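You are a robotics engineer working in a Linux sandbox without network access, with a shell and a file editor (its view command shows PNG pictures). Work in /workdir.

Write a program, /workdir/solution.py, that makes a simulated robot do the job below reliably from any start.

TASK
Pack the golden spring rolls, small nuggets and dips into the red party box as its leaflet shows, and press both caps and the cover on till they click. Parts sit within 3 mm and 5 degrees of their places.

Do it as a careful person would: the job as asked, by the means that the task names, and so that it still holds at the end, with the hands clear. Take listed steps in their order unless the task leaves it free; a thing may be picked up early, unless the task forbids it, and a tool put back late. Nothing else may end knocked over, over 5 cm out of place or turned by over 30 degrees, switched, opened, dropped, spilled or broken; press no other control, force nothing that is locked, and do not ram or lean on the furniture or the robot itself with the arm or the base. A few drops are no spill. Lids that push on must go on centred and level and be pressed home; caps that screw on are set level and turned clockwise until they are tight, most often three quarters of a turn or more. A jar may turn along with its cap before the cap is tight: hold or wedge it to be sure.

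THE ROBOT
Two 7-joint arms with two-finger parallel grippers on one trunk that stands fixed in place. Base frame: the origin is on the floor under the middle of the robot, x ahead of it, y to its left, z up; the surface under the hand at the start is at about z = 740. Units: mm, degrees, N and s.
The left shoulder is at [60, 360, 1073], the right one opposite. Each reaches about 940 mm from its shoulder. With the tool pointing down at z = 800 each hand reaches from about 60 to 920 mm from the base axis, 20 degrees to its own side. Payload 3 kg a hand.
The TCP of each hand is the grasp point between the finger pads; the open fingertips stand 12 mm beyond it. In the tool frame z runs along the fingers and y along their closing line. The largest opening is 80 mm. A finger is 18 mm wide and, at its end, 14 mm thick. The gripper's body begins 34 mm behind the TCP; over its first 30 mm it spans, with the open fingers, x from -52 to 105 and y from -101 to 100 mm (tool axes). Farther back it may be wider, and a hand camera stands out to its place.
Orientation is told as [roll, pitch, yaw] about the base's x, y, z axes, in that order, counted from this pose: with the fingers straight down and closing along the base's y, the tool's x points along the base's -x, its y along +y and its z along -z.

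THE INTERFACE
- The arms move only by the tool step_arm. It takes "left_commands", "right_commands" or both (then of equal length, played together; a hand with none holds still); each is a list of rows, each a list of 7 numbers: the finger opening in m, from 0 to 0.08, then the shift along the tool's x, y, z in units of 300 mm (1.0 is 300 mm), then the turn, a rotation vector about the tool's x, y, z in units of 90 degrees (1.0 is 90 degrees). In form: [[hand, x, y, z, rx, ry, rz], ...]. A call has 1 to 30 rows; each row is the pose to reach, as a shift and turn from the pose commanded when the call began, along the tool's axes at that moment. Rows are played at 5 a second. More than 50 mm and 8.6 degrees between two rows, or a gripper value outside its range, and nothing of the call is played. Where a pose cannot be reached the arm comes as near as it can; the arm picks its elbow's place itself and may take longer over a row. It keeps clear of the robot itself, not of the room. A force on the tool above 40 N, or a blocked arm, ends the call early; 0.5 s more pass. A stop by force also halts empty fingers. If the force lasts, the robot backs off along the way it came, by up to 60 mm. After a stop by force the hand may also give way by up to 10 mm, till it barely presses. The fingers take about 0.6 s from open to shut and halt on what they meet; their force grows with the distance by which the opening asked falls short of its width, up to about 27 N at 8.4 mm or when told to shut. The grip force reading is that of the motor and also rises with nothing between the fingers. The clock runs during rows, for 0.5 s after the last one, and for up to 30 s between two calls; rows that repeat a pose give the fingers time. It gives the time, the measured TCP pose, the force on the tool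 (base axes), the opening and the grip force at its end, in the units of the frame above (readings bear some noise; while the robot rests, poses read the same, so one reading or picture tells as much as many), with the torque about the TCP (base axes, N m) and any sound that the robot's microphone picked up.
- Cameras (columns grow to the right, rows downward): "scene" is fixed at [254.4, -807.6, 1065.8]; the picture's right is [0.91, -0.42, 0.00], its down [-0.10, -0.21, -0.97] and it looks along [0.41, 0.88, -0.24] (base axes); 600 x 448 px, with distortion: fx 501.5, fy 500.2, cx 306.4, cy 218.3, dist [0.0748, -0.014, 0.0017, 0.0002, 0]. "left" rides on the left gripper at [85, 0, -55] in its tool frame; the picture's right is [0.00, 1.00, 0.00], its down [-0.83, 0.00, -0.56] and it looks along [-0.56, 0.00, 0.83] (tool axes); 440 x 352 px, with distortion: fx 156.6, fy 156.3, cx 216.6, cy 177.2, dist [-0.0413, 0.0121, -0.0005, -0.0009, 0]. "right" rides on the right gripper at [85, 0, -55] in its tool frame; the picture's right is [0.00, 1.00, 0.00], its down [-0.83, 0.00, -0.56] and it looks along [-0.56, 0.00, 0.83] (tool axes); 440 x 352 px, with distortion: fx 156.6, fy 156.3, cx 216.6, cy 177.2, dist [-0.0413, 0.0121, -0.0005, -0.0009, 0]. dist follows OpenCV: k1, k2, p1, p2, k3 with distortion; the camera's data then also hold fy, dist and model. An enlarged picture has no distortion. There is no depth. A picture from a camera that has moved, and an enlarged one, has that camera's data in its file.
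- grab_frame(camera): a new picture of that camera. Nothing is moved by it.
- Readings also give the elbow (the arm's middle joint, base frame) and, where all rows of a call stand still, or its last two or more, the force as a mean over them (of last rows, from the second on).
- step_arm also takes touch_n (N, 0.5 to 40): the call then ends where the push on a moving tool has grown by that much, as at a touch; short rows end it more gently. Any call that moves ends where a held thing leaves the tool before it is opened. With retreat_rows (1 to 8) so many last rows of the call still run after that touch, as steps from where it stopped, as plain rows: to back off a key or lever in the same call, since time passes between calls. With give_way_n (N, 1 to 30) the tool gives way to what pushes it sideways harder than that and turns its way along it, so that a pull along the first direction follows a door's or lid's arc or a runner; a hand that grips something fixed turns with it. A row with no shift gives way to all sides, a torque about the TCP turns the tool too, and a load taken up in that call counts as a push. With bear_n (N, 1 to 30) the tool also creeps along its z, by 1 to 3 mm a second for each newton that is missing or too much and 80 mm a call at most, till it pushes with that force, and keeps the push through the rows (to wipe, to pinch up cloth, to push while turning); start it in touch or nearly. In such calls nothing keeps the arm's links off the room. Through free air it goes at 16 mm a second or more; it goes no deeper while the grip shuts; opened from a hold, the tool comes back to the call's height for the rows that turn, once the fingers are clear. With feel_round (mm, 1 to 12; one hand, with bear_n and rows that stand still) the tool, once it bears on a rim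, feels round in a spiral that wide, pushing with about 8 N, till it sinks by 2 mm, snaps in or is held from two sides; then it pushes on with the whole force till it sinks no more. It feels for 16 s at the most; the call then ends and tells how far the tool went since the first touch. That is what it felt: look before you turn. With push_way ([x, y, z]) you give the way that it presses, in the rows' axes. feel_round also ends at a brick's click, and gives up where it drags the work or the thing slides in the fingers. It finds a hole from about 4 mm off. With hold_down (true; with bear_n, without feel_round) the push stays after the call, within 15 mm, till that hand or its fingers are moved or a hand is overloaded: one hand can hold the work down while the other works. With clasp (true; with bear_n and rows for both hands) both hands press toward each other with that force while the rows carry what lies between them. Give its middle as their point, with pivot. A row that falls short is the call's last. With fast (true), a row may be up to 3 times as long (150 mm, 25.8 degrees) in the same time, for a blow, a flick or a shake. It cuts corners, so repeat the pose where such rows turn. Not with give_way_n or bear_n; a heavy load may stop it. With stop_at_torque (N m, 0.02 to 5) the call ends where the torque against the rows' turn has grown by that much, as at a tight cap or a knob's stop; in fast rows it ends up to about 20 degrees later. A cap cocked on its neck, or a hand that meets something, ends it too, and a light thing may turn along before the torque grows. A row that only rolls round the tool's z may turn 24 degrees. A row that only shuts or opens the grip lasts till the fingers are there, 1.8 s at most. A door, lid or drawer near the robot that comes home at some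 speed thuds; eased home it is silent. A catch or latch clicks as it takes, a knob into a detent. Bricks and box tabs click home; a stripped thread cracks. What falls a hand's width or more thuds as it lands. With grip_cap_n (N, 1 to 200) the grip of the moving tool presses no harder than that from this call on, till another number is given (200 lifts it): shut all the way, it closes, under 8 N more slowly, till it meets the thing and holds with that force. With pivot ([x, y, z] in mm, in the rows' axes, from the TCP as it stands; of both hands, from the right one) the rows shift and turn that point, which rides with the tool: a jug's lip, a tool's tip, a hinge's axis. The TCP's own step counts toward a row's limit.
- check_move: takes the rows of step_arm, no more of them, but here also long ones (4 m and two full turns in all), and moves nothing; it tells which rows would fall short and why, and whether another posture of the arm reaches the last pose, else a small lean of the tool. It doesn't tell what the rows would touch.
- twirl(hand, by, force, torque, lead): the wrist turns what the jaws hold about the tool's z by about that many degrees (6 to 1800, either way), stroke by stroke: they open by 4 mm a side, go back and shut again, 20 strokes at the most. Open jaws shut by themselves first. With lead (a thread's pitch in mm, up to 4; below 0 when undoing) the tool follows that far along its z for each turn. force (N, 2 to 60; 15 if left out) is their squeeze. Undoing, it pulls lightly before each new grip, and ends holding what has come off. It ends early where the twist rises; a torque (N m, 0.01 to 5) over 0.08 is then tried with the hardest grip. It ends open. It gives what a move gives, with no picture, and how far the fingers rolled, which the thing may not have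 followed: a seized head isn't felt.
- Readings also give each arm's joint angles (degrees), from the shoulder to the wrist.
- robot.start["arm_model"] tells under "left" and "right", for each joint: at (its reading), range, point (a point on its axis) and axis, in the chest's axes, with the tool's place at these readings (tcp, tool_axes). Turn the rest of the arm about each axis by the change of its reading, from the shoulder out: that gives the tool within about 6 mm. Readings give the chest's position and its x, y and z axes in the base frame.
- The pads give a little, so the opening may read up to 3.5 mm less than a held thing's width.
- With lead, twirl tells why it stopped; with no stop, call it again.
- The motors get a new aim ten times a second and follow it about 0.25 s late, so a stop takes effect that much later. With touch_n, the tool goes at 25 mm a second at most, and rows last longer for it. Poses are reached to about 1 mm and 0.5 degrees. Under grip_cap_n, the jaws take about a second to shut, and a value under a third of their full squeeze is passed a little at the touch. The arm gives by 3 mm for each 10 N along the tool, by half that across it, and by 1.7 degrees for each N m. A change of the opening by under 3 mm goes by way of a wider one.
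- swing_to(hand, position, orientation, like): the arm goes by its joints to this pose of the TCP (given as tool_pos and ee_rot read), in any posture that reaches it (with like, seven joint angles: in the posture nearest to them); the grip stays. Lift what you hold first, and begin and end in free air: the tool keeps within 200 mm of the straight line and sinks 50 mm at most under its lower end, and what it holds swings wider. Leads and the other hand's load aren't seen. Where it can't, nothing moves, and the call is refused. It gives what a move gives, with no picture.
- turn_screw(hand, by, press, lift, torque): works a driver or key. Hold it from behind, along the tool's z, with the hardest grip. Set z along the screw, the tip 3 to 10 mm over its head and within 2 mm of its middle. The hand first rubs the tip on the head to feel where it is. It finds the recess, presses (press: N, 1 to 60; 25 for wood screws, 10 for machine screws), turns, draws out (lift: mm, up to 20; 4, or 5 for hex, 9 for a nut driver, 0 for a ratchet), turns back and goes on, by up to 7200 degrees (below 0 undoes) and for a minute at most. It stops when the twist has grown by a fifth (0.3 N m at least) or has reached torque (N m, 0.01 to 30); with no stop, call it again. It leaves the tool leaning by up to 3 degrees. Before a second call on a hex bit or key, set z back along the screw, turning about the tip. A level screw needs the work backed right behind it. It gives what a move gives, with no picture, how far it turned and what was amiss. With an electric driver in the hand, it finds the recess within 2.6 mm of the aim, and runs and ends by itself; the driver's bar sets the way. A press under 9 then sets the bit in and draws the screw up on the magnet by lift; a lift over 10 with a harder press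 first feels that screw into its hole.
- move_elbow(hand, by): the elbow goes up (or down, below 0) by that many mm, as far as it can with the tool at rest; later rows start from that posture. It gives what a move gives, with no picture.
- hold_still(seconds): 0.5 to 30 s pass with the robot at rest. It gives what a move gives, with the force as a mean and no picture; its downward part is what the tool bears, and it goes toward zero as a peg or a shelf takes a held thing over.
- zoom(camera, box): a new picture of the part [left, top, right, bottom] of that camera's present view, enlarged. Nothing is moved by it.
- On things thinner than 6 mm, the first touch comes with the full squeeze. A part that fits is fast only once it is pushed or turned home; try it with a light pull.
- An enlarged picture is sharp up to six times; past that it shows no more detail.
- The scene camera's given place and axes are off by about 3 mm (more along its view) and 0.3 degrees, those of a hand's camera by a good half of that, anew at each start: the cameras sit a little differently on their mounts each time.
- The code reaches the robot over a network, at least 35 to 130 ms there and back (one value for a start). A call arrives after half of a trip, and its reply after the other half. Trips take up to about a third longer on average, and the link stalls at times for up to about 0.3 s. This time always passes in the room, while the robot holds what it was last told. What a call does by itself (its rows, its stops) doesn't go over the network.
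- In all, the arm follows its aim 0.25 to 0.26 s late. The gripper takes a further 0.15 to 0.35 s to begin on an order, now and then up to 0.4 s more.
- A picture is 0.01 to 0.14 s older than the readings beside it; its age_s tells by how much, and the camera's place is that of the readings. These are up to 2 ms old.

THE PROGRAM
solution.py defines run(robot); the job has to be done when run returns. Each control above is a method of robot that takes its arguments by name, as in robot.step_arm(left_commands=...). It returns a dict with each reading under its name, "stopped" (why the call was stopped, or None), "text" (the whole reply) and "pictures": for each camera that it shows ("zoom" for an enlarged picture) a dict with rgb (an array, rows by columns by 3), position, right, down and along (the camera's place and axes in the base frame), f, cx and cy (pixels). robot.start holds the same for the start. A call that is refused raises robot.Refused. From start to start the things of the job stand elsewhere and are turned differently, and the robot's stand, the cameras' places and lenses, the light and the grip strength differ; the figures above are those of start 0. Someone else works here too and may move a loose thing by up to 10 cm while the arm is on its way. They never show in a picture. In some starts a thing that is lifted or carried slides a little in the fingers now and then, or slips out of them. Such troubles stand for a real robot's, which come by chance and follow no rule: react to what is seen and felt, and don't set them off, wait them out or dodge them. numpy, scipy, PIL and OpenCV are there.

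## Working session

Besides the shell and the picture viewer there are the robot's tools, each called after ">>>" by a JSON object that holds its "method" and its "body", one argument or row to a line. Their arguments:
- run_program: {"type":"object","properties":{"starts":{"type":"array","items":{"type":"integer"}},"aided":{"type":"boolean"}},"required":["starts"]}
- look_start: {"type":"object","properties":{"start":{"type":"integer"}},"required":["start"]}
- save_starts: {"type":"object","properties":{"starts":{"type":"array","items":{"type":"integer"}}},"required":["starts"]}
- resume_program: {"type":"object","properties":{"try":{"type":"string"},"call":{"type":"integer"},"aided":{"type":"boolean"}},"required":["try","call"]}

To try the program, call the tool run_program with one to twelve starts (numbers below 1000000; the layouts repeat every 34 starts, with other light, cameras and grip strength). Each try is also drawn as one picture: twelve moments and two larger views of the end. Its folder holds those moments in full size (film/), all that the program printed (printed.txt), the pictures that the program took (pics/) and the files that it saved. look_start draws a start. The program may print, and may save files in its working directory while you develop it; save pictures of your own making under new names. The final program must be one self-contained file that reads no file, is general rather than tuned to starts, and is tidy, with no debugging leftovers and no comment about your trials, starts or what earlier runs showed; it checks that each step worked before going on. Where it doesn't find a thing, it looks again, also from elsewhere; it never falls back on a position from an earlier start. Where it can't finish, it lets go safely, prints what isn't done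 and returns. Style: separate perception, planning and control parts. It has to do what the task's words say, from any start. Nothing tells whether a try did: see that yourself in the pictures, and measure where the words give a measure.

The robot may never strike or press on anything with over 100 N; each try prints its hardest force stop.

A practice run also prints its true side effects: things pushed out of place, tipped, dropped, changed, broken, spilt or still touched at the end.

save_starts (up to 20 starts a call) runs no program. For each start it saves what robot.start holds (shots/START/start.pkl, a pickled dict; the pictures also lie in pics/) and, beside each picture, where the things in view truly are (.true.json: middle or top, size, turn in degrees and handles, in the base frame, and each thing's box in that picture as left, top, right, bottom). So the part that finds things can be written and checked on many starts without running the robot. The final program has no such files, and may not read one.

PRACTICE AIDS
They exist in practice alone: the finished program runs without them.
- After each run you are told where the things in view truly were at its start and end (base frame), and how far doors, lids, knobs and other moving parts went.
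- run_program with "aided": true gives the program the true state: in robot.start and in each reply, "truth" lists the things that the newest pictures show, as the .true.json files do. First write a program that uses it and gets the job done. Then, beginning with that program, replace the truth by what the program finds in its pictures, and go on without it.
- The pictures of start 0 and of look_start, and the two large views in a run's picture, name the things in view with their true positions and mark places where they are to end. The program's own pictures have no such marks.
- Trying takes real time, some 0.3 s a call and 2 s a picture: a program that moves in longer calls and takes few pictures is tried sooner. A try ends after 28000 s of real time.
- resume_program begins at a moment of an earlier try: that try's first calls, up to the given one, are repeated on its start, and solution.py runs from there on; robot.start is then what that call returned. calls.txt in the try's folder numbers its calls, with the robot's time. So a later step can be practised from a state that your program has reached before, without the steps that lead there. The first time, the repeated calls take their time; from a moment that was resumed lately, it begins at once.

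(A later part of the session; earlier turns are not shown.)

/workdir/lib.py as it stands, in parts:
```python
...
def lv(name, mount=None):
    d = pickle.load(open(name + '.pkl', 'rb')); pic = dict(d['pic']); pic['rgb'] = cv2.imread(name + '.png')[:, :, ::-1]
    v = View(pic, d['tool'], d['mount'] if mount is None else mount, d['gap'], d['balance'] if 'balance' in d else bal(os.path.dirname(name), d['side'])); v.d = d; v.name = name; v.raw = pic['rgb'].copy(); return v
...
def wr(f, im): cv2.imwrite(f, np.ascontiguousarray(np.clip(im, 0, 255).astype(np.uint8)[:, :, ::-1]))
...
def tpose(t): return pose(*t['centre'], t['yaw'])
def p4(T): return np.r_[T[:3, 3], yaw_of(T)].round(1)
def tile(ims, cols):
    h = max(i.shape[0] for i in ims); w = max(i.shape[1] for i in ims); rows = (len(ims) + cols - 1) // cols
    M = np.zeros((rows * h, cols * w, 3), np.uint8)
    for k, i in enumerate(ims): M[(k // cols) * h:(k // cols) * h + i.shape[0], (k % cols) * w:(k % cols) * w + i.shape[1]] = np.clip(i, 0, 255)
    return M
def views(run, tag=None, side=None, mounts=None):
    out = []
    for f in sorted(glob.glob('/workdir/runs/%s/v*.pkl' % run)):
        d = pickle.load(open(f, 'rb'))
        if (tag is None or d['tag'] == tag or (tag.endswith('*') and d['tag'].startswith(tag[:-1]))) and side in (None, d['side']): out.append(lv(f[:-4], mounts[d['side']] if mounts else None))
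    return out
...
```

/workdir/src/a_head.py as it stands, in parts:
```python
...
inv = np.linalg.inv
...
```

```bash
cd /workdir; sed -n '/== cap/,$p' runs/012_start35/log.txt | cut -c1-210
```

```text
[129 202] == cap [116.9  42.5  28.  147. ]
[129 202] sightings cap [(np.float64(1.0), 903.0, -142.5), (np.float64(1.0), 856.5, -246.0)]
[132 212]   close cap v043 0.96 [ 904.6 -144.4  740.    -0. ] 1.00 0 T?
[132 212]   draw right [ 886.6 -149.   765.  -165.7] [ 845.2 -159.6  765.  -165.7] 27.678020679441715
[138 230]    ! ['stopped in row 11 (right hand): TOUCH no']
[138 230]   drag touch [ 0.2 -0.1  0.   0.2  0.  -0.4] [-0.9  0.7 -0.5]
[140 237]   drag end [ 0.3  0.1  0.1 -0.1 -0.   0. ] [1.1 0.4 4.3]
[144 247]   close cap v044 1.00 [ 862.4 -155.3  740.    -0. ] 1.00 0 T?
[144 247]   bring near right [ 862.4 -155.3  740.  -170. ] [ 755.4  -29.6  740.  -170. ] 29.999999999999993
[147 254]   over z 739.6 0.18
[147 254]   over v045 [ 862.5 -155.3  740.    -0. ] 1.00 T? alone 1.00 [ 0.  0.  0. -0.]
[153 262]   at grasp [-0.6 -0.4  1.9  0.3 -0.1  0.1] [-0.2 -0.3  1.1]
[154 262]   snap open v046 T? 68.4
[155 264]   gap 55.8 [-0.4  0.1 -0.1]
[156 264]   snap shut v047 T? 55.8
[162 274]    ! ['stopped in row 7 (right hand): TOUCH now']
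[162 274]   down [-0.6 -0.   1.9  0.2 -0.3  0.1] [ 0.6 -0.4  1.6]
[163 275]   let go 58.8 [-0.2 -0.3  0.2]
[168 285]   close cap v048 1.00 [755.4 -29.6 740.   -0. ] 1.00 0 T?
[168 285] plan ('right', array([755.4, -29.6, 755. ,  30. ]), array([651.2,  11.5, 783. ,  58.4]))
[170 287]   over z 738.9 0.25
[170 287]   over v049 [755.4 -29.7 740.   -0. ] 1.00 T? alone 1.00 [-0.  -0.2  0.  -0. ]
[173 292]   at grasp [-1.9  0.6  1.  -0.1 -0.1 -0. ] [0.7 0.  1.7]
[174 292]   snap open v050 T? 67.8
[175 295]   gap 55.4 [0.3 0.2 0.5]
[176 295]   snap shut v051 T? 55.4
[179 298]   box v052 [-0.6 -0.7  0.   0. ] 0.80 [0.9 0.6 0.3]
[180 298]   snap held v053 T? 55.4
[186 307]    ! ['heard: snap', 'stopped in row 13 (right hand): TOUCH no']
[186 307]   down [-0.7 -0.7 -0.9 -0.2 -0.1 -0.2] [ 0.1  1.3 -0.1]
[187 307]   snap down v054 T? 55.4
[188 308]     probe [651.5  12.1 784. ] [-0.4  0.4 -0.5] 55.4
[189 309]     probe [651.8  12.4 783.7] [ 0.  -0.4  2.8] 55.4
[190 311]     probe [651.9  12.4 783.7] [-0.8 -0.8  4.2] 55.4
[191 312]     probe [652.4  12.7 783.7] [-1.4 -1.1  6.2] 55.4
[192 313]     probe [652.4  12.7 783.6] [-0.3 -0.5  8.1] 55.4
[193 314]     probe [652.7  13.  783.6] [-1.3 -0.7  9.1] 55.4
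[194 315]     probe [652.8  13.  783.5] [-1.4 -0.8 10.7] 55.4
[195 316]     probe [652.9  13.2 783.2] [-2.6 -2.  15.5] 55.4
[196 318]     probe [653.1  13.1 783.3] [-4.2 -2.7 15.4] 55.4
[197 319]     probe [653.1  13.2 782.9] [-3.4 -1.2 16.7] 55.6
[198 320]     probe [653.1  13.5 781.9] [-4.  -2.1 18.8] 55.5
[200 322]   let go 59.7 [0.1 0.2 0.6]
[204 328]   box v055 [1.  4.7 0.  0. ] 1.00 [0.9 0.8 0.5]
[205 328]   CHECK v056 [ 0.5  1.3  0.  -0. ] 1.00 T?
[207 334]    ! ['stopped in row 11 (right hand): TOUCH no']
[207 334]   press touch [655.6  11.3 792.4]
[208 335]     probe [655.7  11.3 792.4] [-0.3 -0.1  2.5] 0.1
[209 336]     probe [655.8  11.4 792.3] [-0.3 -0.6  4.8] 0.1
[210 337]     probe [656.   11.5 792.3] [-2.  -1.1  5.7] 0.1
[211 339]     probe [656.   11.6 792.3] [ 0.2 -1.2  7.1] 0.1
[212 340]     probe [656.   11.6 792.3] [-1.4 -0.5  9.3] 0.1
[213 341]     probe [656.7  11.6 792.4] [-1.9 -1.3 11.8] 0.1
[214 342]     probe [656.9  11.8 792.4] [-1.5 -1.3 12.9] 0.1
[215 343]     probe [657.   11.8 792.4] [-1.9  1.  16.3] 0.1
[216 344]     probe [657.3  11.9 792.1] [-2.6 -1.2 18.3] 0.1
[217 346]     probe [657.6  12.2 792.1] [-3.4 -2.8 21.4] 0.1
[218 347]     probe [657.9  12.5 792.2] [-3.  -2.8 23.3] 0.1
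[219 348]     probe [658.1  12.6 792.1] [-2.7 -1.6 25.5] 0.1
[220 349]     probe [658.4  12.9 792.1] [-2.8 -2.3 28.1] 0.1
[221 350]     probe [658.8  13.3 792. ] [-2.1 -1.6 30.5] 0.1
[225 355]   box v057 [-0.4  0.6  0.   0. ] 0.97 [0.9 0.8 0.5]
[226 355]   CHECK v058 [ 3.1  0.5  0.  -0. ] 1.00 T?
[226 355] == cap [ 116.9  -42.5   28.  -147. ]
[228 358]   close cap v059 1.00 [ 857.9 -248.3  740.    -0. ] 1.00 0 T?
[228 358]   bring near right [ 857.9 -248.3  740.  -170. ] [ 755.4  -29.6  740.  -170. ] 29.999999999999993
[231 366]   over z 739.5 0.17
[231 366]   over v060 [ 858.  -248.4  740.    -0. ] 1.00 T? alone 1.00 [ 0.1 -0.1  0.  -0. ]
[234 370]   at grasp [-1.4 -0.   0.6  0.1  0.1  0.1] [-0.6 -0.1  0. ]
[235 370]   snap open v061 T? 67.7
[236 372]   gap 56.3 [ 0.  -0.5 -0.5]
[237 372]   snap shut v062 T? 56.3
[245 384]    ! ['stopped in row 5 (right hand): TOUCH now']
[245 384]   down [ 2.4 -0.1 -4.7 -0.3  0.1  0. ] [-0.1 -0.3  0.3]
[246 385]   let go 58.8 [ 0.6 -0.1 -0.4]
[251 395]   close cap v063 1.00 [756.4 -29.8 740.   -0. ] 1.00 0 T?
[251 395] plan ('right', array([756.4, -29.8, 755. ,  30. ]), array([571.3,  12. , 783. , 124.4]))
[253 398]   over z 739.2 0.26
[253 398]   over v064 [756.5 -29.9 740.   -0. ] 1.00 T? alone 1.00 [ 0.1 -0.1  0.  -0. ]
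[259 405]    ! ['stopped in row 8 (right hand): TOUCH now']
[259 405]   pick failed [-0.4 -0.3 -1.8 -0.3 -0.1 -0.1] [-0.3 -0.2  0.5]
[260 407] sightings cap [(np.float64(1.0), 903.0, -142.5), (np.float64(1.0), 856.5, -246.0)]
[277 433] sightings cap [(np.float64(1.0), 756.0, -30.0), (np.float64(0.93), 661.5, 12.0)]
[280 442]   close cap v073 1.00 [756.4 -29.8 740.   -0. ] 1.00 0 T?
[280 442] plan ('right', array([756.4, -29.8, 755. ,  30. ]), array([571.3,  12. , 783. , 124.4]))
[282 444]   over z 739.1 0.26
[282 444]   over v074 [756.3 -29.8 740.   -0. ] 1.00 T? alone 1.00 [-0.2 -0.1  0.  -0. ]
[284 449]    ! ['stopped in row 8 (right hand): TOUCH now']
[284 449]   pick failed [ 0.3  0.2 -2.7  0.1  0.1  0.1] [-1.3 -0.6  0.6]
[285 450] sightings cap [(np.float64(1.0), 756.0, -30.0), (np.float64(0.93), 661.5, 12.0)]
[287 454]   close cap v075 1.00 [756.3 -29.7 740.   -0. ] 1.00 0 T?
[287 454] plan ('right', array([756.3, -29.7, 755. ,  30. ]), array([571.3,  12. , 783. , 124.4]))
[289 456]   over z 739.4 0.26
[289 456]   over v076 [756.4 -29.7 740.   -0. ] 1.00 T? alone 1.00 [ 0.2  0.1  0.  -0. ]
[295 464]    ! ['stopped in row 8 (right hand): TOUCH now']
[295 464]   pick failed [ 1.1 -0.2 -2.6  0.   0.1 -0.2] [-0.9  0.4  1.3]
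[296 465] sightings cap [(np.float64(1.0), 756.0, -30.0), (np.float64(0.93), 661.5, 12.0)]
[298 469]   close cap v077 1.00 [756.3 -29.8 740.   -0. ] 1.00 0 T?
[298 469] plan ('right', array([756.3, -29.8, 755. ,  30. ]), array([571.3,  12. , 783. , 124.4]))
[300 471]   over z 739.3 0.25
[300 471]   over v078 [756.4 -29.8 740.   -0. ] 1.00 T? alone 1.00 [ 0.1  0.   0.  -0. ]
[305 478]   at grasp [-1.2 -0.4 -1.7 -0.3 -0.1  0.3] [0.7 1.2 0.2]
[306 478]   snap open v079 T? 68.0
[307 480]   gap 55.4 [ 1.8 -0.9  1.5]
[308 480]   snap shut v080 T? 55.4
[311 486]   box v081 [-0.2 -1.6  0.   0.4] 0.74 [0.9 0.5 0.4]
[312 486]   snap held v082 T? 55.7
[318 494]    ! ['heard: snap', 'stopped in row 12 (right hand): TOUCH no']
[318 494]   down [ 0.4  1.3 -3.3 -0.1  0.2  0.3] [ 0.1 -0.2  0.1]
[319 494]   snap down v083 T? 55.7
[320 495]     probe [569.7  11.  786.2] [ 0.  -0.7  4. ] 55.7
[321 496]     probe [569.8  11.  786.1] [-1.  -0.4  4.7] 55.7
[322 498]     probe [569.9  11.2 786. ] [-1.9 -0.6  7.5] 55.7
[323 499]     probe [570.   11.9 786.1] [ 0.5 -1.4  9.5] 55.7
[324 500]     probe [570.   11.9 786.1] [ 0.7 -0.8 11.5] 55.7
[325 501]     probe [570.   12.1 786. ] [-0.9 -2.1 12.7] 55.7
[326 502]     probe [570.1  12.3 785.9] [-1.9 -2.3 14.9] 55.7
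[327 504]     probe [570.3  12.4 785.7] [-1.1 -2.6 19.1] 55.7
[329 506]   let go 59.0 [-0.7  0.1  0. ]
[333 513]   box v084 [-0.1 -0.1  0.  -0.4] 1.00 [0.8 0.5 0.4]
[334 513]   CHECK v085 [-0.2  0.5  0.   0. ] 1.00 T?
[336 519]    ! ['stopped in row 12 (right hand): TOUCH no']
[336 519]   press touch [569.4  13.2 792.3]
[337 520]     probe [569.5  13.2 792.2] [-0.1  0.5  3.2] 0.0
[338 521]     probe [569.6  13.3 792.2] [-0.1 -1.2  4.6] 0.0
[339 523]     probe [569.5  13.3 792.2] [ 0.8 -0.5  6.3] 0.0
[340 524]     probe [569.7  13.3 792.2] [-0.9 -0.6  9.3] 0.0
[341 525]     probe [570.4  13.2 792.5] [-2.   0.5 11.4] 0.0
[342 526]     probe [570.6  13.3 792.5] [-2.4 -0.6 14.7] 0.0
[343 527]     probe [570.8  13.6 792.5] [-1.8 -3.  16. ] 0.0
[344 528]     probe [571.1  13.9 792.2] [-2.8 -1.9 19.5] 0.0
[345 530]     probe [571.8  14.5 792.2] [-4.1 -4.  19.5] 0.0
[346 531]     probe [571.9  14.6 792.2] [-1.4 -1.2 23.4] 0.0
[347 532]     probe [572.1  14.8 792.1] [-0.8 -1.5 25.5] 0.0
[348 533]     probe [572.3  14.9 792.1] [-3.7 -3.6 29.7] 0.0
[349 534]     probe [572.4  14.9 792.1] [-3.7 -4.6 32.1] 0.0
[353 539]   box v086 [-0.3  0.4  0.   0.1] 0.98 [0.8 0.6 0.4]
[354 539]   CHECK v087 [-0.4 -2.2  0.   0. ] 1.00 T?
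[354 539] == cover [ 0.  0. 42.  0.]
[354 539] sightings cover [(np.float64(0.92), 783.0, 468.0), (np.float64(0.43), 609.0, 120.0)]
[357 549]   close cover v088 0.76 [781.5 467.5 740.    2.3] 0.80 0 T?
[357 549] plan ('left', array([781.5, 467.5, 769. ,   2.3]), array([611.1, 129.6, 811. , -88.6]))
[359 552]   over z 738.6 0.06
[359 552]   over v089 [781.5 467.5 740.    2.3] 0.78 T? alone 0.71 [ 0.  -0.1  0.  -0. ]
[362 558]   at grasp [ 1.  -0.2  0.2 -0.  -0.1 -0.1] [-0.3  0.8  0.5]
[363 558]   snap open v090 T? 30.0
[364 560]   gap 13.8 [ 0.  -0.6 -0.5]
[365 560]   snap shut v091 T? 13.8
[368 565]   box v092 [-0.4 -1.   0.  -0.2] 0.58 [29.9  0.8  0.6]
[368 565]   box v092 [11.1 -1.2  0.  -0.1] 0.59 [7.1 0.8 0.6]
[370 570]   follow box v093 [610.8 128.7 740.  -88.7] 0.8286713286713286
[371 570]   snap held v094 T? 13.8
[377 580]    ! ['heard: snap', 'stopped in row 6 (left hand): TOUCH now ']
[377 580]   down [ 0.4 -0.9 -2.5  0.   0.   0.1] [-0.3  1.2 -5.3]
[378 580]   snap down v095 T? 13.8
[379 581]     probe [611.  128.9 813.3] [ 0.8 -0.2 -4.8] 13.8
[380 582]     probe [611.1 128.8 812.2] [-0.1  0.2 -3.5] 13.8
[381 584]     probe [611.2 128.8 812. ] [ 0.3  1.3 -1.3] 13.8
[382 585]     probe [611.2 128.7 812. ] [-1.1  1.6  0. ] 13.8
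[383 586]     probe [611.2 127.9 812.1] [2.3 0.4 3. ] 13.8
[384 587]     probe [611.1 127.9 812. ] [-0.2  1.2  6. ] 13.8
[385 588]     probe [611.1 127.8 812. ] [-1.8  1.7  8.6] 13.8
[386 590]     probe [611.1 127.8 812. ] [-0.7  1.   6. ] 13.8
[387 591]     probe [611.2 127.8 812. ] [-2.3  1.7  9.5] 13.8
[388 592]     probe [611.2 127.8 812. ] [-1.2  3.4 12.1] 13.8
[389 593]     probe [611.2 127.7 812. ] [-2.4  3.  15.6] 13.8
[390 594]     probe [611.2 127.7 812. ] [-1.8  1.2 17.3] 13.8
[391 595]     probe [611.3 127.7 812. ] [-3.1  2.2 20.5] 13.8
[393 598]   let go 29.5 [0.3 0.2 1.2]
[397 605]   box v096 [ 3.4  1.2  0.  -0.1] 0.66 [0.8 0.7 0.4]
[398 605]   CHECK v097 [0.1 0.4 0.  0.2] 0.99 T?
[400 612]    ! ['stopped in row 13 (left hand): TOUCH now']
[400 612]   press touch [612.7 124.1 829.5]
[401 613]     probe [612.7 124.1 829.4] [-0.2  0.6  2.8] 0.1
[402 614]     probe [612.7 124.1 829.4] [-0.6 -1.6  3.9] 0.1
[403 615]     probe [612.7 124.1 829.4] [ 0.9 -1.8  4.2] 0.1
[404 616]     probe [612.7 124.1 829.4] [-1.5  0.   9. ] 0.1
[405 618]     probe [612.7 124.1 829.4] [-2.4  0.1 10.5] 0.1
[406 619]     probe [612.8 124.1 829.4] [-4.   2.3 12.8] 0.1
[407 620]     probe [612.8 124.1 829.4] [-4.2  0.7 13.6] 0.1
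[408 621]     probe [613.2 123.9 829.3] [-5.9  3.6 19.3] 0.1
[409 622]     probe [613.3 124.  829.5] [-7.2  1.7 20.7] 0.1
[410 624]     probe [614.1 123.7 829.4] [-6.7  2.2 24.3] 0.1
[411 625]     probe [614.2 123.6 829.4] [-6.2  3.6 26.6] 0.1
[412 626]     probe [614.2 123.6 829.4] [-6.4  1.3 28.9] 0.1
[413 627]     probe [614.3 123.6 829.4] [-7.1  1.6 31.1] 0.1
[417 632]   box v098 [ 0.7  1.8  0.  -0. ] 0.70 [0.8 0.7 0.4]
[418 632]   CHECK v099 [0.1 0.4 0.  0.2] 1.00 T?
```

View /workdir/runs/012_start35/film.png

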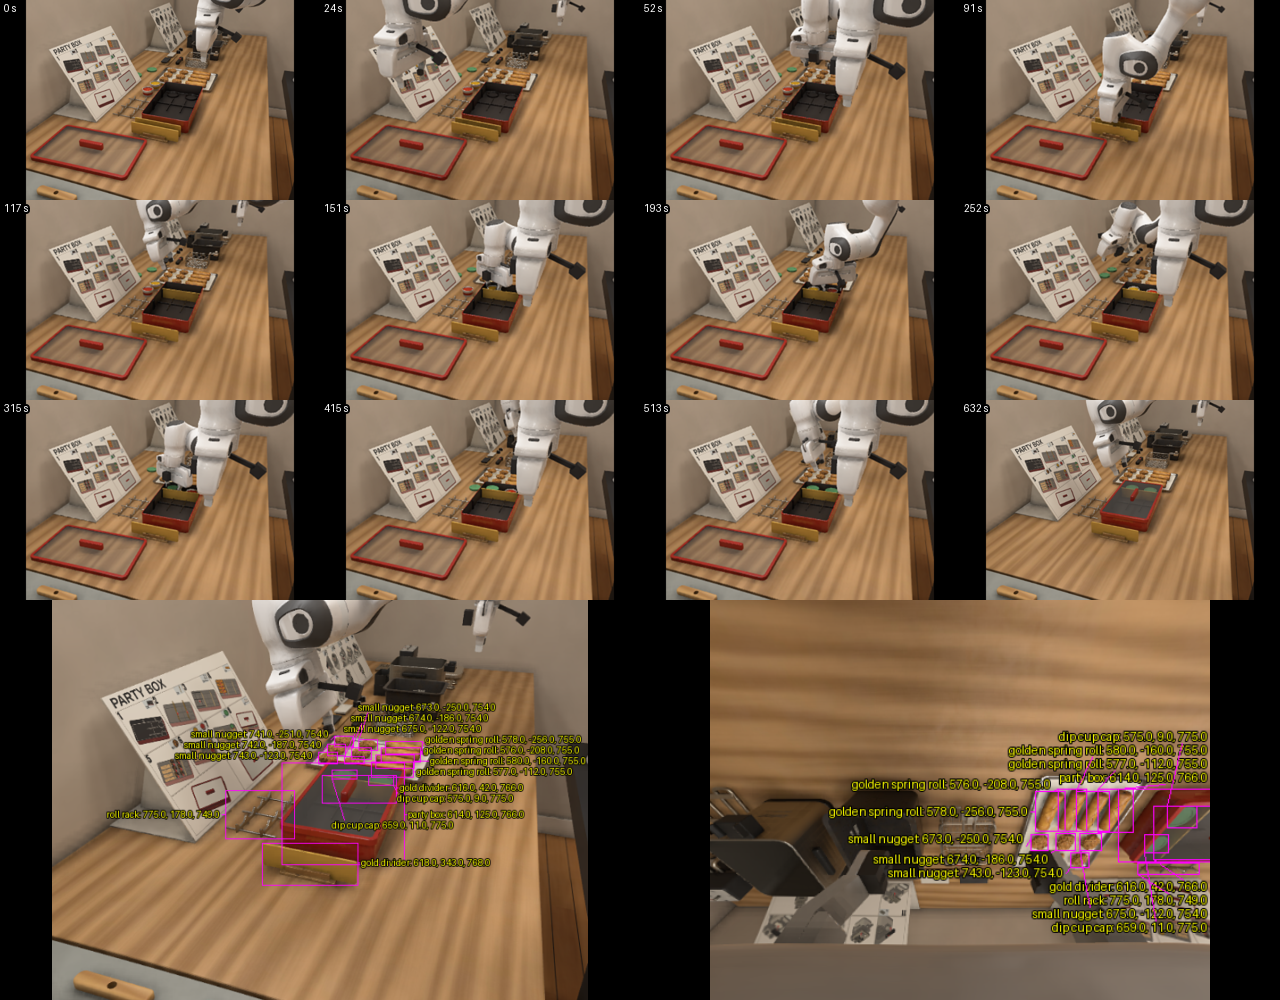

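```bash
cd /workdir && grep -h -o "heard[^']*" runs/01[12]*/log.txt | sort | uniq -c; sed -n '/== cap/,$p' runs/012_start48/log.txt | grep -v "^.*snap \(open\|shut\)" | cut -c1-170 | awk '!/probe/ || (c++%3==0)'
```

```text
      6 heard: snap
[141 238] == cap [116.9  42.5  28.  147. ]
[141 238] sightings cap [(np.float64(1.0), 844.5, -240.0), (np.float64(1.0), 915.0, -156.0)]
[143 242]   close cap v047 0.99 [ 844.8 -240.1  740.    -0. ] 1.00 0 T?
[143 242]   bring near right [ 844.8 -240.1  740.  -170. ] [ 741.4  -42.2  740.  -170. ] 29.999999999999993
[146 250]   over z 738.7 0.16
[146 250]   over v048 [ 845.4 -240.1  740.    -0. ] 1.00 T? alone 1.00 [ 0.4 -0.   0.  -0. ]
[150 256]   at grasp [-0.6  0.1  0.  -0.2  0.  -0.1] [ 0.4 -0.2  0. ]
[152 259]   gap 55.1 [0.1 0.1 0.2]
[161 270]    ! ['stopped in row 4 (right hand): TOUCH now']
[161 270]   down [ 4.4 -0.2 -6.7 -0.3 -0.   0.2] [-0.7 -1.1  0.8]
[162 272]   let go 59.4 [ 0.8 -0.1  0.9]
[167 282]   close cap v051 1.00 [743.  -41.9 740.   -0. ] 1.00 0 T?
[167 282] plan ('right', array([743. , -41.9, 755. ,  30. ]), array([622.3, -21.8, 783. ,  63.8]))
[169 284]   over z 738.6 0.24
[169 284]   over v052 [742.8 -41.9 740.   -0. ] 1.00 T? alone 1.00 [-0.2 -0.1  0.  -0. ]
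[173 290]   at grasp [ 0.4  0.2 -0.1  0.1  0.2 -0.1] [0.  0.  0.2]
[175 293]   gap 55.4 [-0.7  0.1  1.2]
[179 297]   box v055 [-0.8 -2.7  0.  -0.9] 0.75 [0.9 0.6 0.4]
[180 297]   snap held v056 T? 55.4
[186 306]    ! ['heard: snap', 'stopped in row 12 (right hand): TOUCH no']
[186 306]   down [-0.5 -0.3 -2.5 -0.3  0.4 -0. ] [-0.4 -0.3  0.7]
[187 306]   snap down v057 T? 55.4
[188 307]     probe [618.3 -21.8 785.4] [-0.2 -0.3  2.5] 55.7
[191 311]     probe [618.5 -21.6 785.2] [-2.1 -0.8  9.1] 55.7
[194 314]     probe [618.9 -21.6 784.6] [-3.8 -1.6 15.4] 55.7
[198 319]   let go 59.4 [0.2 0.1 0.6]
[202 325]   box v058 [-1.2 -0.5  0.  -0.7] 0.41 [0.9 2.3 1. ]
[202 325]   box v058 [-1.1  7.   0.  -0.9] 1.00 [0.9 0.6 0.4]
[203 325]   CHECK v059 [ 0.4  2.8  0.  -0. ] 1.00 T?
[205 332]    ! ['stopped in row 11 (right hand): TOUCH no']
[205 332]   press touch [622.6 -20.9 792.4]
[206 333]     probe [622.5 -21.7 792.5] [0.5 0.2 3.1] 0.0
[209 337]     probe [623.  -21.2 792.5] [-2.8  0.   7.6] 0.0
[212 341]     probe [623.  -21.1 792.4] [-1.2 -0.6 10.9] 0.0
[215 344]     probe [624.3 -20.4 792.3] [-3.6 -3.  20.1] 0.0
[218 348]     probe [625. -20. 792.] [-3.9 -3.3 27.4] 0.0
[223 354]   box v060 [-0.2  0.3  0.   0.2] 1.00 [0.9 0.7 0.4]
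[224 354]   CHECK v061 [1.3 1.5 0.  0. ] 1.00 T?
[224 354] == cap [ 116.9  -42.5   28.  -147. ]
[226 357]   close cap v062 0.96 [ 915.6 -157.1  740.    -0. ] 1.00 0 T?
[226 357]   draw right [ 897.5 -161.4  765.  -166.7] [ 845.3 -173.7  765.  -166.7] 20.391950877426893
[230 369]    ! ['stopped in row 9 (right hand): TOUCH now']
[230 369]   drag touch [ 0.1  0.4 -0.   0.2 -0.  -0.1] [ 0.2  0.7 -0.4]
[232 376]   drag end [ 0.2  0.1  0.  -0.2  0.4  0.3] [ 0.8 -0.8  4.5]
[236 385]   close cap v063 1.00 [ 864.4 -169.   740.    -0. ] 1.00 0 T?
[236 385]   bring near right [ 864.4 -169.   740.  -170. ] [ 742.   -42.4  740.  -170. ] 29.999999999999993
[239 393]   over z 738.9 0.18
[239 393]   over v064 [ 864.7 -168.8  740.    -0. ] 1.00 T? alone 1.00 [ 0.3  0.2  0.  -0. ]
[245 401]   at grasp [-0.1  0.3  0.7  0.2 -0.1 -0.2] [-0.2  0.5 -0.6]
[247 404]   gap 55.6 [ 0.  -1.  -1.1]
[253 412]    ! ['stopped in row 4 (right hand): TOUCH now']
[253 412]   down [ 5.   0.1 -7.1  0.2 -0.2 -0.2] [-0.1  0.6  0.4]
[254 413]   let go 59.9 [0.4 1.  0.5]
[259 423]   close cap v067 1.00 [742.3 -42.9 740.   -0. ] 1.00 0 T?
[259 423] plan ('right', array([742.3, -42.9, 755. , -50. ]), array([539.4, -29.1, 783. , -51.8]))
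[261 426]   over z 738.6 0.22
[261 426]   over v068 [742.1 -42.7 740.   -0. ] 1.00 T? alone 1.00 [-0.3  0.3  0.  -0. ]
[264 431]   at grasp [-0.3 -0.5  1.4  0.1 -0.1 -0.1] [ 1.2  0.1 -0.6]
[266 434]   gap 56.4 [ 1.1 -0.7 -0.7]
[270 438]   box v071 [-0.6 -2.9  0.  -0.8] 0.79 [2.7 1.6 1.1]
[271 438]   snap held v072 T? 56.4
[275 445]    ! ['heard: snap', 'stopped in row 13 (right hand): TOUCH no']
[275 445]   down [-0.3  0.7 -0.8  0.3  0.1 -0.1] [ 0.1  0.4 -0.9]
[276 445]   snap down v073 T? 56.4
[278 448]     probe [535.8 -27.9 783.7] [-1.  -1.   5.2] 56.4
[281 452]     probe [535.9 -27.6 782.4] [-0.2  1.   8.6] 56.4
[284 455]     probe [536.3 -27.3 782.2] [-1.8 -1.  11.9] 56.4
[287 459]   let go 59.1 [-0.2 -0.6 -0.4]
[291 464]   box v074 [ 0.5  0.1  0.  -0. ] 0.94 [0.9 0.5 0.3]
[292 464]   CHECK v075 [ 0.  -1.5  0.   0. ] 1.00 T?
[294 471]    ! ['stopped in row 12 (right hand): TOUCH no']
[294 471]   press touch [535.3 -28.5 792.4]
[296 473]     probe [534.8 -28.7 792.3] [0.7 1.4 4.1] 0.0
[299 477]     probe [535.6 -28.2 792.2] [-1.5 -0.4 10.7] 0.0
[302 481]     probe [536.1 -27.7 792.3] [-3.5 -3.5 19.3] 0.0
[305 484]     probe [536.3 -27.3 792.1] [-5.2 -3.1 29.7] 0.0
[310 490]   box v076 [-0.6  0.7  0.   0.1] 0.94 [0.9 0.5 0.3]
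[311 490]   CHECK v077 [ 0.6 -2.5  0.   0. ] 1.00 T?
[311 490] == cover [ 0.  0. 42.  0.]
[311 490] sightings cover [(np.float64(0.92), 654.0, 477.0), (np.float64(0.49), 558.0, 105.0)]
[314 500]   close cover v078 0.86 [655.3 481.  740.   -2.5] 0.74 0 T?
[314 500] plan ('left', array([655.3, 481. , 769. ,  -2.5]), array([568.3,  92.4, 811. , -85.5]))
[316 504]   over z 738.9 0.05
[316 504]   over v079 [655.  481.3 740.   -2.4] 0.71 T? alone 0.79 [-0.5  0.3  0.  -0.1]
[320 510]   at grasp [ 1.2  0.6 -0.2  0.  -0.1  0.1] [ 0.2 -0.4  0.3]
[322 513]   gap 13.6 [-0.2 -0.5 -0.3]
[326 518]   box v082 [-2.5  0.3  0.   0.3] 0.45 [11.   0.9  0.6]
[326 518]   box v082 [18.8 -0.3  0.  -0.1] 0.46 [5.  0.9 0.7]
[328 523]   follow box v083 [569.   92.7 740.  -85.7] 0.8076923076923077
[329 523]   snap held v084 T? 13.6
[332 530]    ! ['stopped in row 7 (left hand): TOUCH now ']
[332 530]   down [-0.1 -0.4 -2.6 -0.  -0.1 -0.2] [-0.5  0.5  1. ]
[333 530]   snap down v085 T? 13.6
[335 533]    ! ['heard: snap']
[335 533]     probe [568.5  93.1 812.4] [-0.9  1.   2.1] 13.6
[338 536]     probe [568.5  93.  812.4] [-2.1  2.   7.1] 13.6
[341 540]     probe [568.7  92.9 812.3] [-6.5  3.1 16.6] 13.6
[344 544]   let go 30.2 [-0.3 -0.1 -0.5]
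[348 551]   box v086 [0.  0.9 0.  0. ] 0.58 [0.9 0.7 0.4]
[349 551]   CHECK v087 [ 0.1 -0.3  0.   0.2] 0.98 T?
[351 558]    ! ['stopped in row 12 (left hand): TOUCH now']
[351 558]   press touch [570.   92.1 829.6]
[353 560]     probe [570.   92.1 829.5] [-1.3  0.7  4.6] 0.0
[356 564]     probe [570.1  92.2 829.5] [-2.1 -1.  10.6] 0.0
[359 568]     probe [570.4  92.1 829.4] [-7.2  1.6 20.1] 0.0
[362 571]     probe [570.8  91.9 829.4] [-8.4  3.  29.5] 0.0
[367 577]   box v088 [ 0.4  1.   0.  -0. ] 0.58 [0.9 0.7 0.4]
[368 577]   CHECK v089 [ 0.1 -0.6  0.   0.1] 0.97 T?
```

```bash
cd /workdir && python3 - <<'EOF'
from lib import *
for r,a,b in ((35,30,88),(48,36,78)):
  for v in views('012_start%d'%r):
    n=int(v.name[-3:])
    if a<=n<=b and v.d['tag'].split()[0] in('hover','held','down','check'):
        t=[t for t in v.d['truth'] if 'box' in t['name']]
        B=tpose(t[0]) if t else None
        print(r,n,v.d['tag'],v.d['call'],t and (t[0]['centre'],t[0]['yaw']),[(x['name'][:9],p4(inv(B)@tpose(x))[:3],x['tilt']) for x in v.d['truth'] if 'cup' in x['name'] and x['centre'][0]<700] if t else '')
EOF
```

```text
35 31 hover mustard dip 86 ([607.0, 129.0, 766.0], -89.0) [('mustard d', array([117.8,  43. ,  75. ]), 0)]
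35 32 held mustard dip 87 ([607.0, 129.0, 766.0], -89.0) [('mustard d', array([117.8,  43. ,  75. ]), 0)]
35 33 check mustard dip 97 ([607.0, 129.0, 766.0], -89.0) [('mustard d', array([117.8,  42. ,  -6. ]), 0)]
35 34 check mustard dip 98 ([607.0, 129.0, 766.0], -89.0) [('mustard d', array([117.8,  42. ,  -6. ]), 0)]
35 39 hover chili dip 115 ([607.0, 129.0, 766.0], -89.0) [('chili dip', array([116.3, -43. ,  74. ]), 0), ('mustard d', array([117.8,  42. ,  -6. ]), 0)]
35 40 held chili dip 116 ([607.0, 129.0, 766.0], -89.0) [('chili dip', array([116.3, -43. ,  74. ]), 0), ('mustard d', array([117.8,  42. ,  -6. ]), 0)]
35 41 check chili dip 128 ([607.0, 129.0, 766.0], -89.0) [('chili dip', array([116.3, -43. ,  -6. ]), 0), ('mustard d', array([117.8,  42. ,  -6. ]), 0)]
35 42 check chili dip 129 ([607.0, 129.0, 766.0], -89.0) [('chili dip', array([116.3, -43. ,  -6. ]), 0), ('mustard d', array([117.8,  42. ,  -6. ]), 0)]
35 52 hover cap 179 ([607.0, 129.0, 766.0], -89.0) [('chili dip', array([115.3, -43. ,  -6. ]), 0), ('mustard d', array([117.8,  42. ,  -6. ]), 0)]
35 53 held cap 180 ([607.0, 129.0, 766.0], -89.0) [('chili dip', array([115.3, -43. ,  -6. ]), 0), ('mustard d', array([117.8,  42. ,  -6. ]), 0)]
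35 54 down cap 187 ([607.0, 129.0, 766.0], -89.0) [('chili dip', array([116.3, -43. ,  -6. ]), 0), ('mustard d', array([118.7,  41.9,  -6. ]), 0)]
35 55 check cap 204 ([611.0, 128.0, 766.0], -88.0) [('chili dip', array([116.6, -43.1,  -6. ]), 0), ('mustard d', array([117.4,  38.9,  -6. ]), 0)]
35 56 check cap 205 ([611.0, 128.0, 766.0], -88.0) [('chili dip', array([116.6, -43.1,  -6. ]), 0), ('mustard d', array([117.4,  38.9,  -6. ]), 0)]
35 57 check cap 225 ([612.0, 129.0, 766.0], -88.0) [('chili dip', array([117.5, -44.1,  -6. ]), 0), ('mustard d', array([116.5,  41. ,  -6. ]), 0)]
35 58 check cap 226 ([612.0, 129.0, 766.0], -88.0) [('chili dip', array([117.5, -44.1,  -6. ]), 0), ('mustard d', array([116.5,  41. ,  -6. ]), 0)]
35 81 hover cap 311 ([611.0, 129.0, 766.0], -88.0) [('chili dip', array([116.6, -43.1,  -6. ]), 0), ('mustard d', array([115.5,  41. ,  -6. ]), 0)]
35 82 held cap 312 ([611.0, 129.0, 766.0], -88.0) [('chili dip', array([116.6, -43.1,  -6. ]), 0), ('mustard d', array([115.5,  41. ,  -6. ]), 0)]
35 83 down cap 319 ([611.0, 129.0, 766.0], -89.0) [('chili dip', array([118.3, -43.1,  -6. ]), 0), ('mustard d', array([115.8,  43. ,  -6. ]), 0)]
35 84 check cap 333 ([610.0, 129.0, 766.0], -89.0) [('chili dip', array([116.3, -43. ,  -6. ]), 0), ('mustard d', array([114.8,  43. ,  -6. ]), 0)]
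35 85 check cap 334 ([610.0, 129.0, 766.0], -89.0) [('chili dip', array([116.3, -43. ,  -6. ]), 0), ('mustard d', array([114.8,  43. ,  -6. ]), 0)]
35 86 check cap 353 ([611.0, 129.0, 766.0], -89.0) [('chili dip', array([114.3, -41. ,  -6. ]), 0), ('mustard d', array([114.8,  42. ,  -6. ]), 0)]
35 87 check cap 354 ([611.0, 129.0, 766.0], -89.0) [('chili dip', array([114.3, -41. ,  -6. ]), 0), ('mustard d', array([114.8,  42. ,  -6. ]), 0)]
48 43 hover chili dip 129 ([566.0, 89.0, 766.0], -83.0) [('chili dip', array([117.7, -42.7,  75. ]), 0), ('mustard d', array([117. ,  42.1,  -6. ]), 0)]
48 44 held chili dip 130 ([566.0, 89.0, 766.0], -83.0) [('chili dip', array([117.8, -41.7,  75. ]), 0), ('mustard d', array([117. ,  42.1,  -6. ]), 0)]
48 45 check chili dip 140 ([566.0, 89.0, 766.0], -83.0) [('chili dip', array([116.7, -42.5,  -6. ]), 0), ('mustard d', array([117. ,  42.1,  -6. ]), 0)]
48 46 check chili dip 141 ([566.0, 89.0, 766.0], -83.0) [('chili dip', array([116.7, -42.5,  -6. ]), 0), ('mustard d', array([117. ,  42.1,  -6. ]), 0)]
48 55 hover cap 179 ([563.0, 90.0, 766.0], -84.0) [('chili dip', array([117.3, -41.5,  -6. ]), 0), ('mustard d', array([117.1,  43. ,  -6. ]), 0)]
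48 56 held cap 180 ([563.0, 90.0, 766.0], -84.0) [('chili dip', array([117.3, -41.5,  -6. ]), 0), ('mustard d', array([117.1,  43. ,  -6. ]), 0)]
48 57 down cap 187 ([564.0, 90.0, 766.0], -84.0) [('chili dip', array([117.2, -42.5,  -6. ]), 0), ('mustard d', array([116.1,  43.1,  -6. ]), 0)]
48 58 check cap 202 ([570.0, 92.0, 766.0], -85.0) [('chili dip', array([118.7, -42.5,  -6. ]), 0), ('mustard d', array([114.9,  40.1,  -6. ]), 0)]
48 59 check cap 203 ([570.0, 92.0, 766.0], -85.0) [('chili dip', array([118.7, -42.5,  -6. ]), 0), ('mustard d', array([114.9,  40.1,  -6. ]), 0)]
48 60 check cap 223 ([570.0, 92.0, 766.0], -85.0) [('chili dip', array([118.8, -41.5,  -6. ]), 0), ('mustard d', array([115.2,  43.1,  -6. ]), 0)]
48 61 check cap 224 ([570.0, 92.0, 766.0], -85.0) [('chili dip', array([118.8, -41.5,  -6. ]), 0), ('mustard d', array([115.2,  43.1,  -6. ]), 0)]
48 71 hover cap 270 ([568.0, 92.0, 766.0], -86.0) [('chili dip', array([118.4, -41.4,  -6. ]), 0), ('mustard d', array([114.3,  43.1,  -6. ]), 0)]
48 72 held cap 271 ([568.0, 92.0, 766.0], -86.0) [('chili dip', array([118.4, -41.4,  -6. ]), 0), ('mustard d', array([114.3,  43.1,  -6. ]), 0)]
48 73 down cap 276 ([568.0, 92.0, 766.0], -86.0) [('chili dip', array([117.4, -41.3,  -6. ]), 0), ('mustard d', array([114.3,  43.1,  -6. ]), 0)]
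48 74 check cap 291 ([568.0, 92.0, 766.0], -86.0) [('chili dip', array([116.5, -40.2,  -6. ]), 0), ('mustard d', array([114.3,  43.1,  -6. ]), 0)]
48 75 check cap 292 ([568.0, 92.0, 766.0], -86.0) [('chili dip', array([116.5, -40.2,  -6. ]), 0), ('mustard d', array([114.3,  43.1,  -6. ]), 0)]
48 76 check cap 310 ([568.0, 92.0, 766.0], -86.0) [('chili dip', array([115.6, -39.2,  -6. ]), 0), ('mustard d', array([114.3,  43.1,  -6. ]), 0)]
48 77 check cap 311 ([568.0, 92.0, 766.0], -86.0) [('chili dip', array([115.6, -39.2,  -6. ]), 0), ('mustard d', array([114.3,  43.1,  -6. ]), 0)]
```

```bash
cd /workdir && python3 - <<'EOF'
from lib import *
ims=[]
for r,n in ((35,52),(35,53),(35,54),(35,56),(35,91),(35,92),(35,93),(35,94),(35,95)):
    v=lv('runs/012_start%d/v%03d'%(r,n)); ims.append(v.raw); print(v.d['tag'])
wr('viz/a.png',tile(ims,3))
EOF
```

```text
hover cap
held cap
down cap
check cap
shut cover
hover cover
hover cover
held cover
down cover
```

View /workdir/viz/a.png

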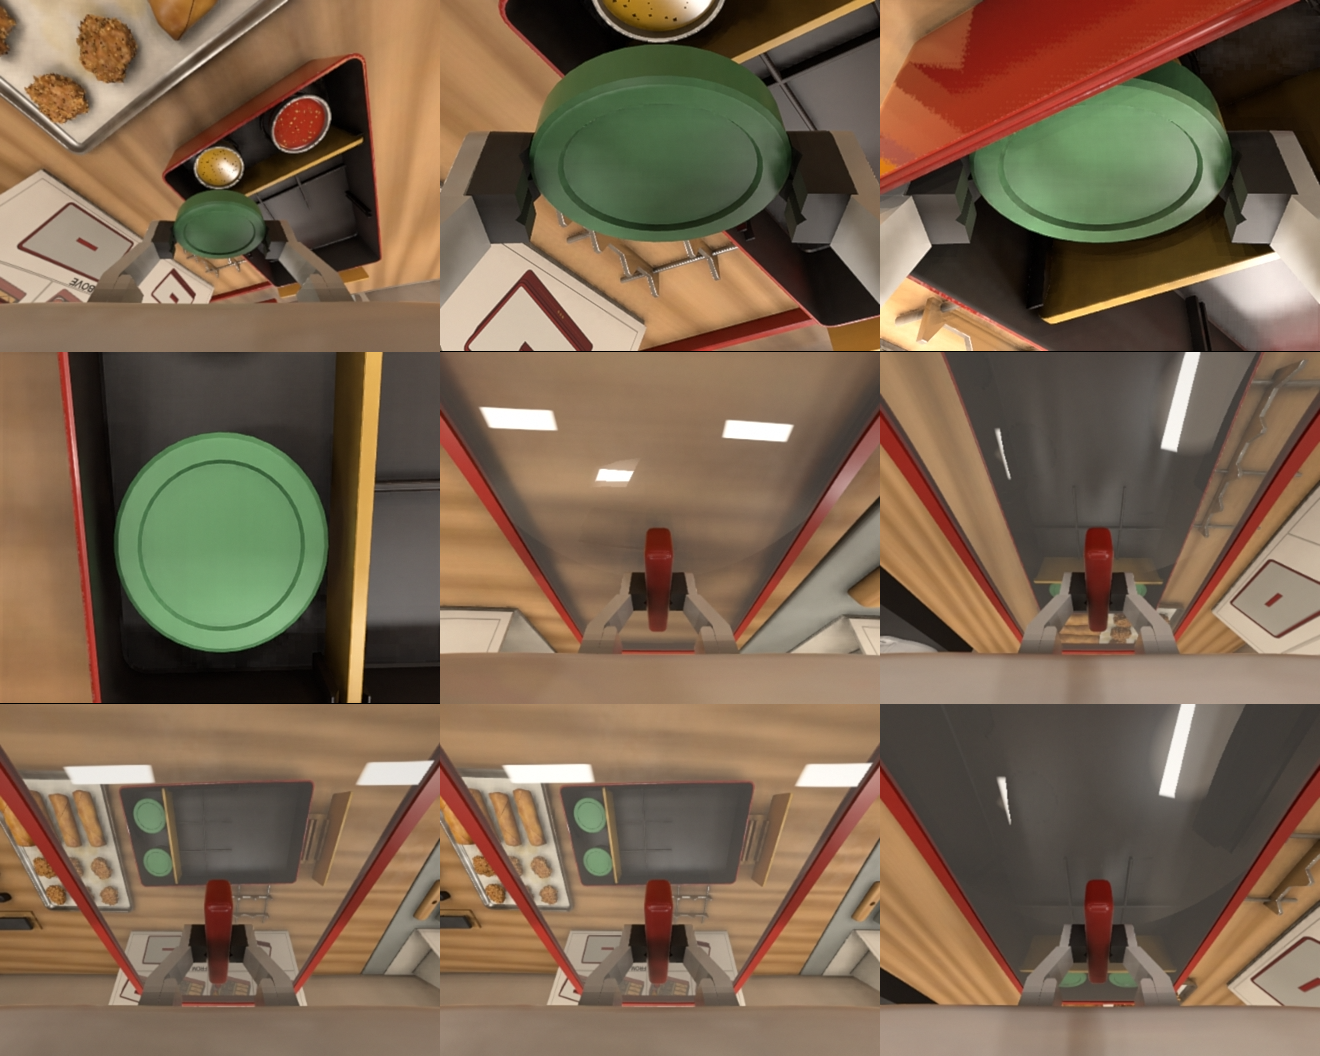

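```bash
cd /workdir && for f in runs/01[12]*/log.txt; do echo $f; grep -B2 -A4 "left the tool" $f | cut -c1-170; done; grep -h "snap held" runs/011*/log.txt | awk '{print}' | cut -c1-80 | column -c 240
```

```text
runs/011_start35/log.txt
runs/011_start36/log.txt
[431 700]   gap 50.1 [ 0.7  0.8 -0.3]
[432 700]   snap shut v133 T[-0.  -0.2  0.   0. ] t0 50.1
[433 702]    ! ['stopped in row 4 (right hand): the held thing left the tool; the commanded pose is now the measured one']
[434 704]   pick failed [ -0.2   0.7 -25.1  -0.1  -0.3   0.2] [-0.8 -0.6 -0.4]
[435 705] sightings mustard dip [(np.float64(0.98), 808.5, 16.5)]
[450 730] sightings mustard dip [(np.float64(0.78), 744.0, -124.5)]
[453 738]   close mustard dip v141 0.99 [ 748.9 -119.7  740.    -0. ] 0.40 0 T[-4.9 -3.3  4.   0. ] t0
runs/011_start41/log.txt
[174 325]   at grasp [-0.3 -1.2  0.4 -0.1  0.  -0.2] [ 0.1 -0.6 -0.1]
[175 325]   snap open v066 T[ 0.1  0.  -0.5  0.5] t0 34.9
[176 328]    ! ['stopped in row 3 (left hand): the held thing left the tool; the commanded pose is now the measured one']
[176 328]   gap 28.1 [-0.1 -0.8  1.1]
[177 328]   snap shut v067 T[ 0.  -1.  -0.5  0.5] t0 28.1
[180 333]   box v068 [ 0.  -0.1  0.   0.2] 0.76 [0.8 0.8 0.5]
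[181 333]   snap held v069 T[-0.1 -0.4  0.3 -0.5] t0 27.8
runs/011_start48/log.txt
runs/012_start35/log.txt
runs/012_start48/log.txtbash: column: command not found
```

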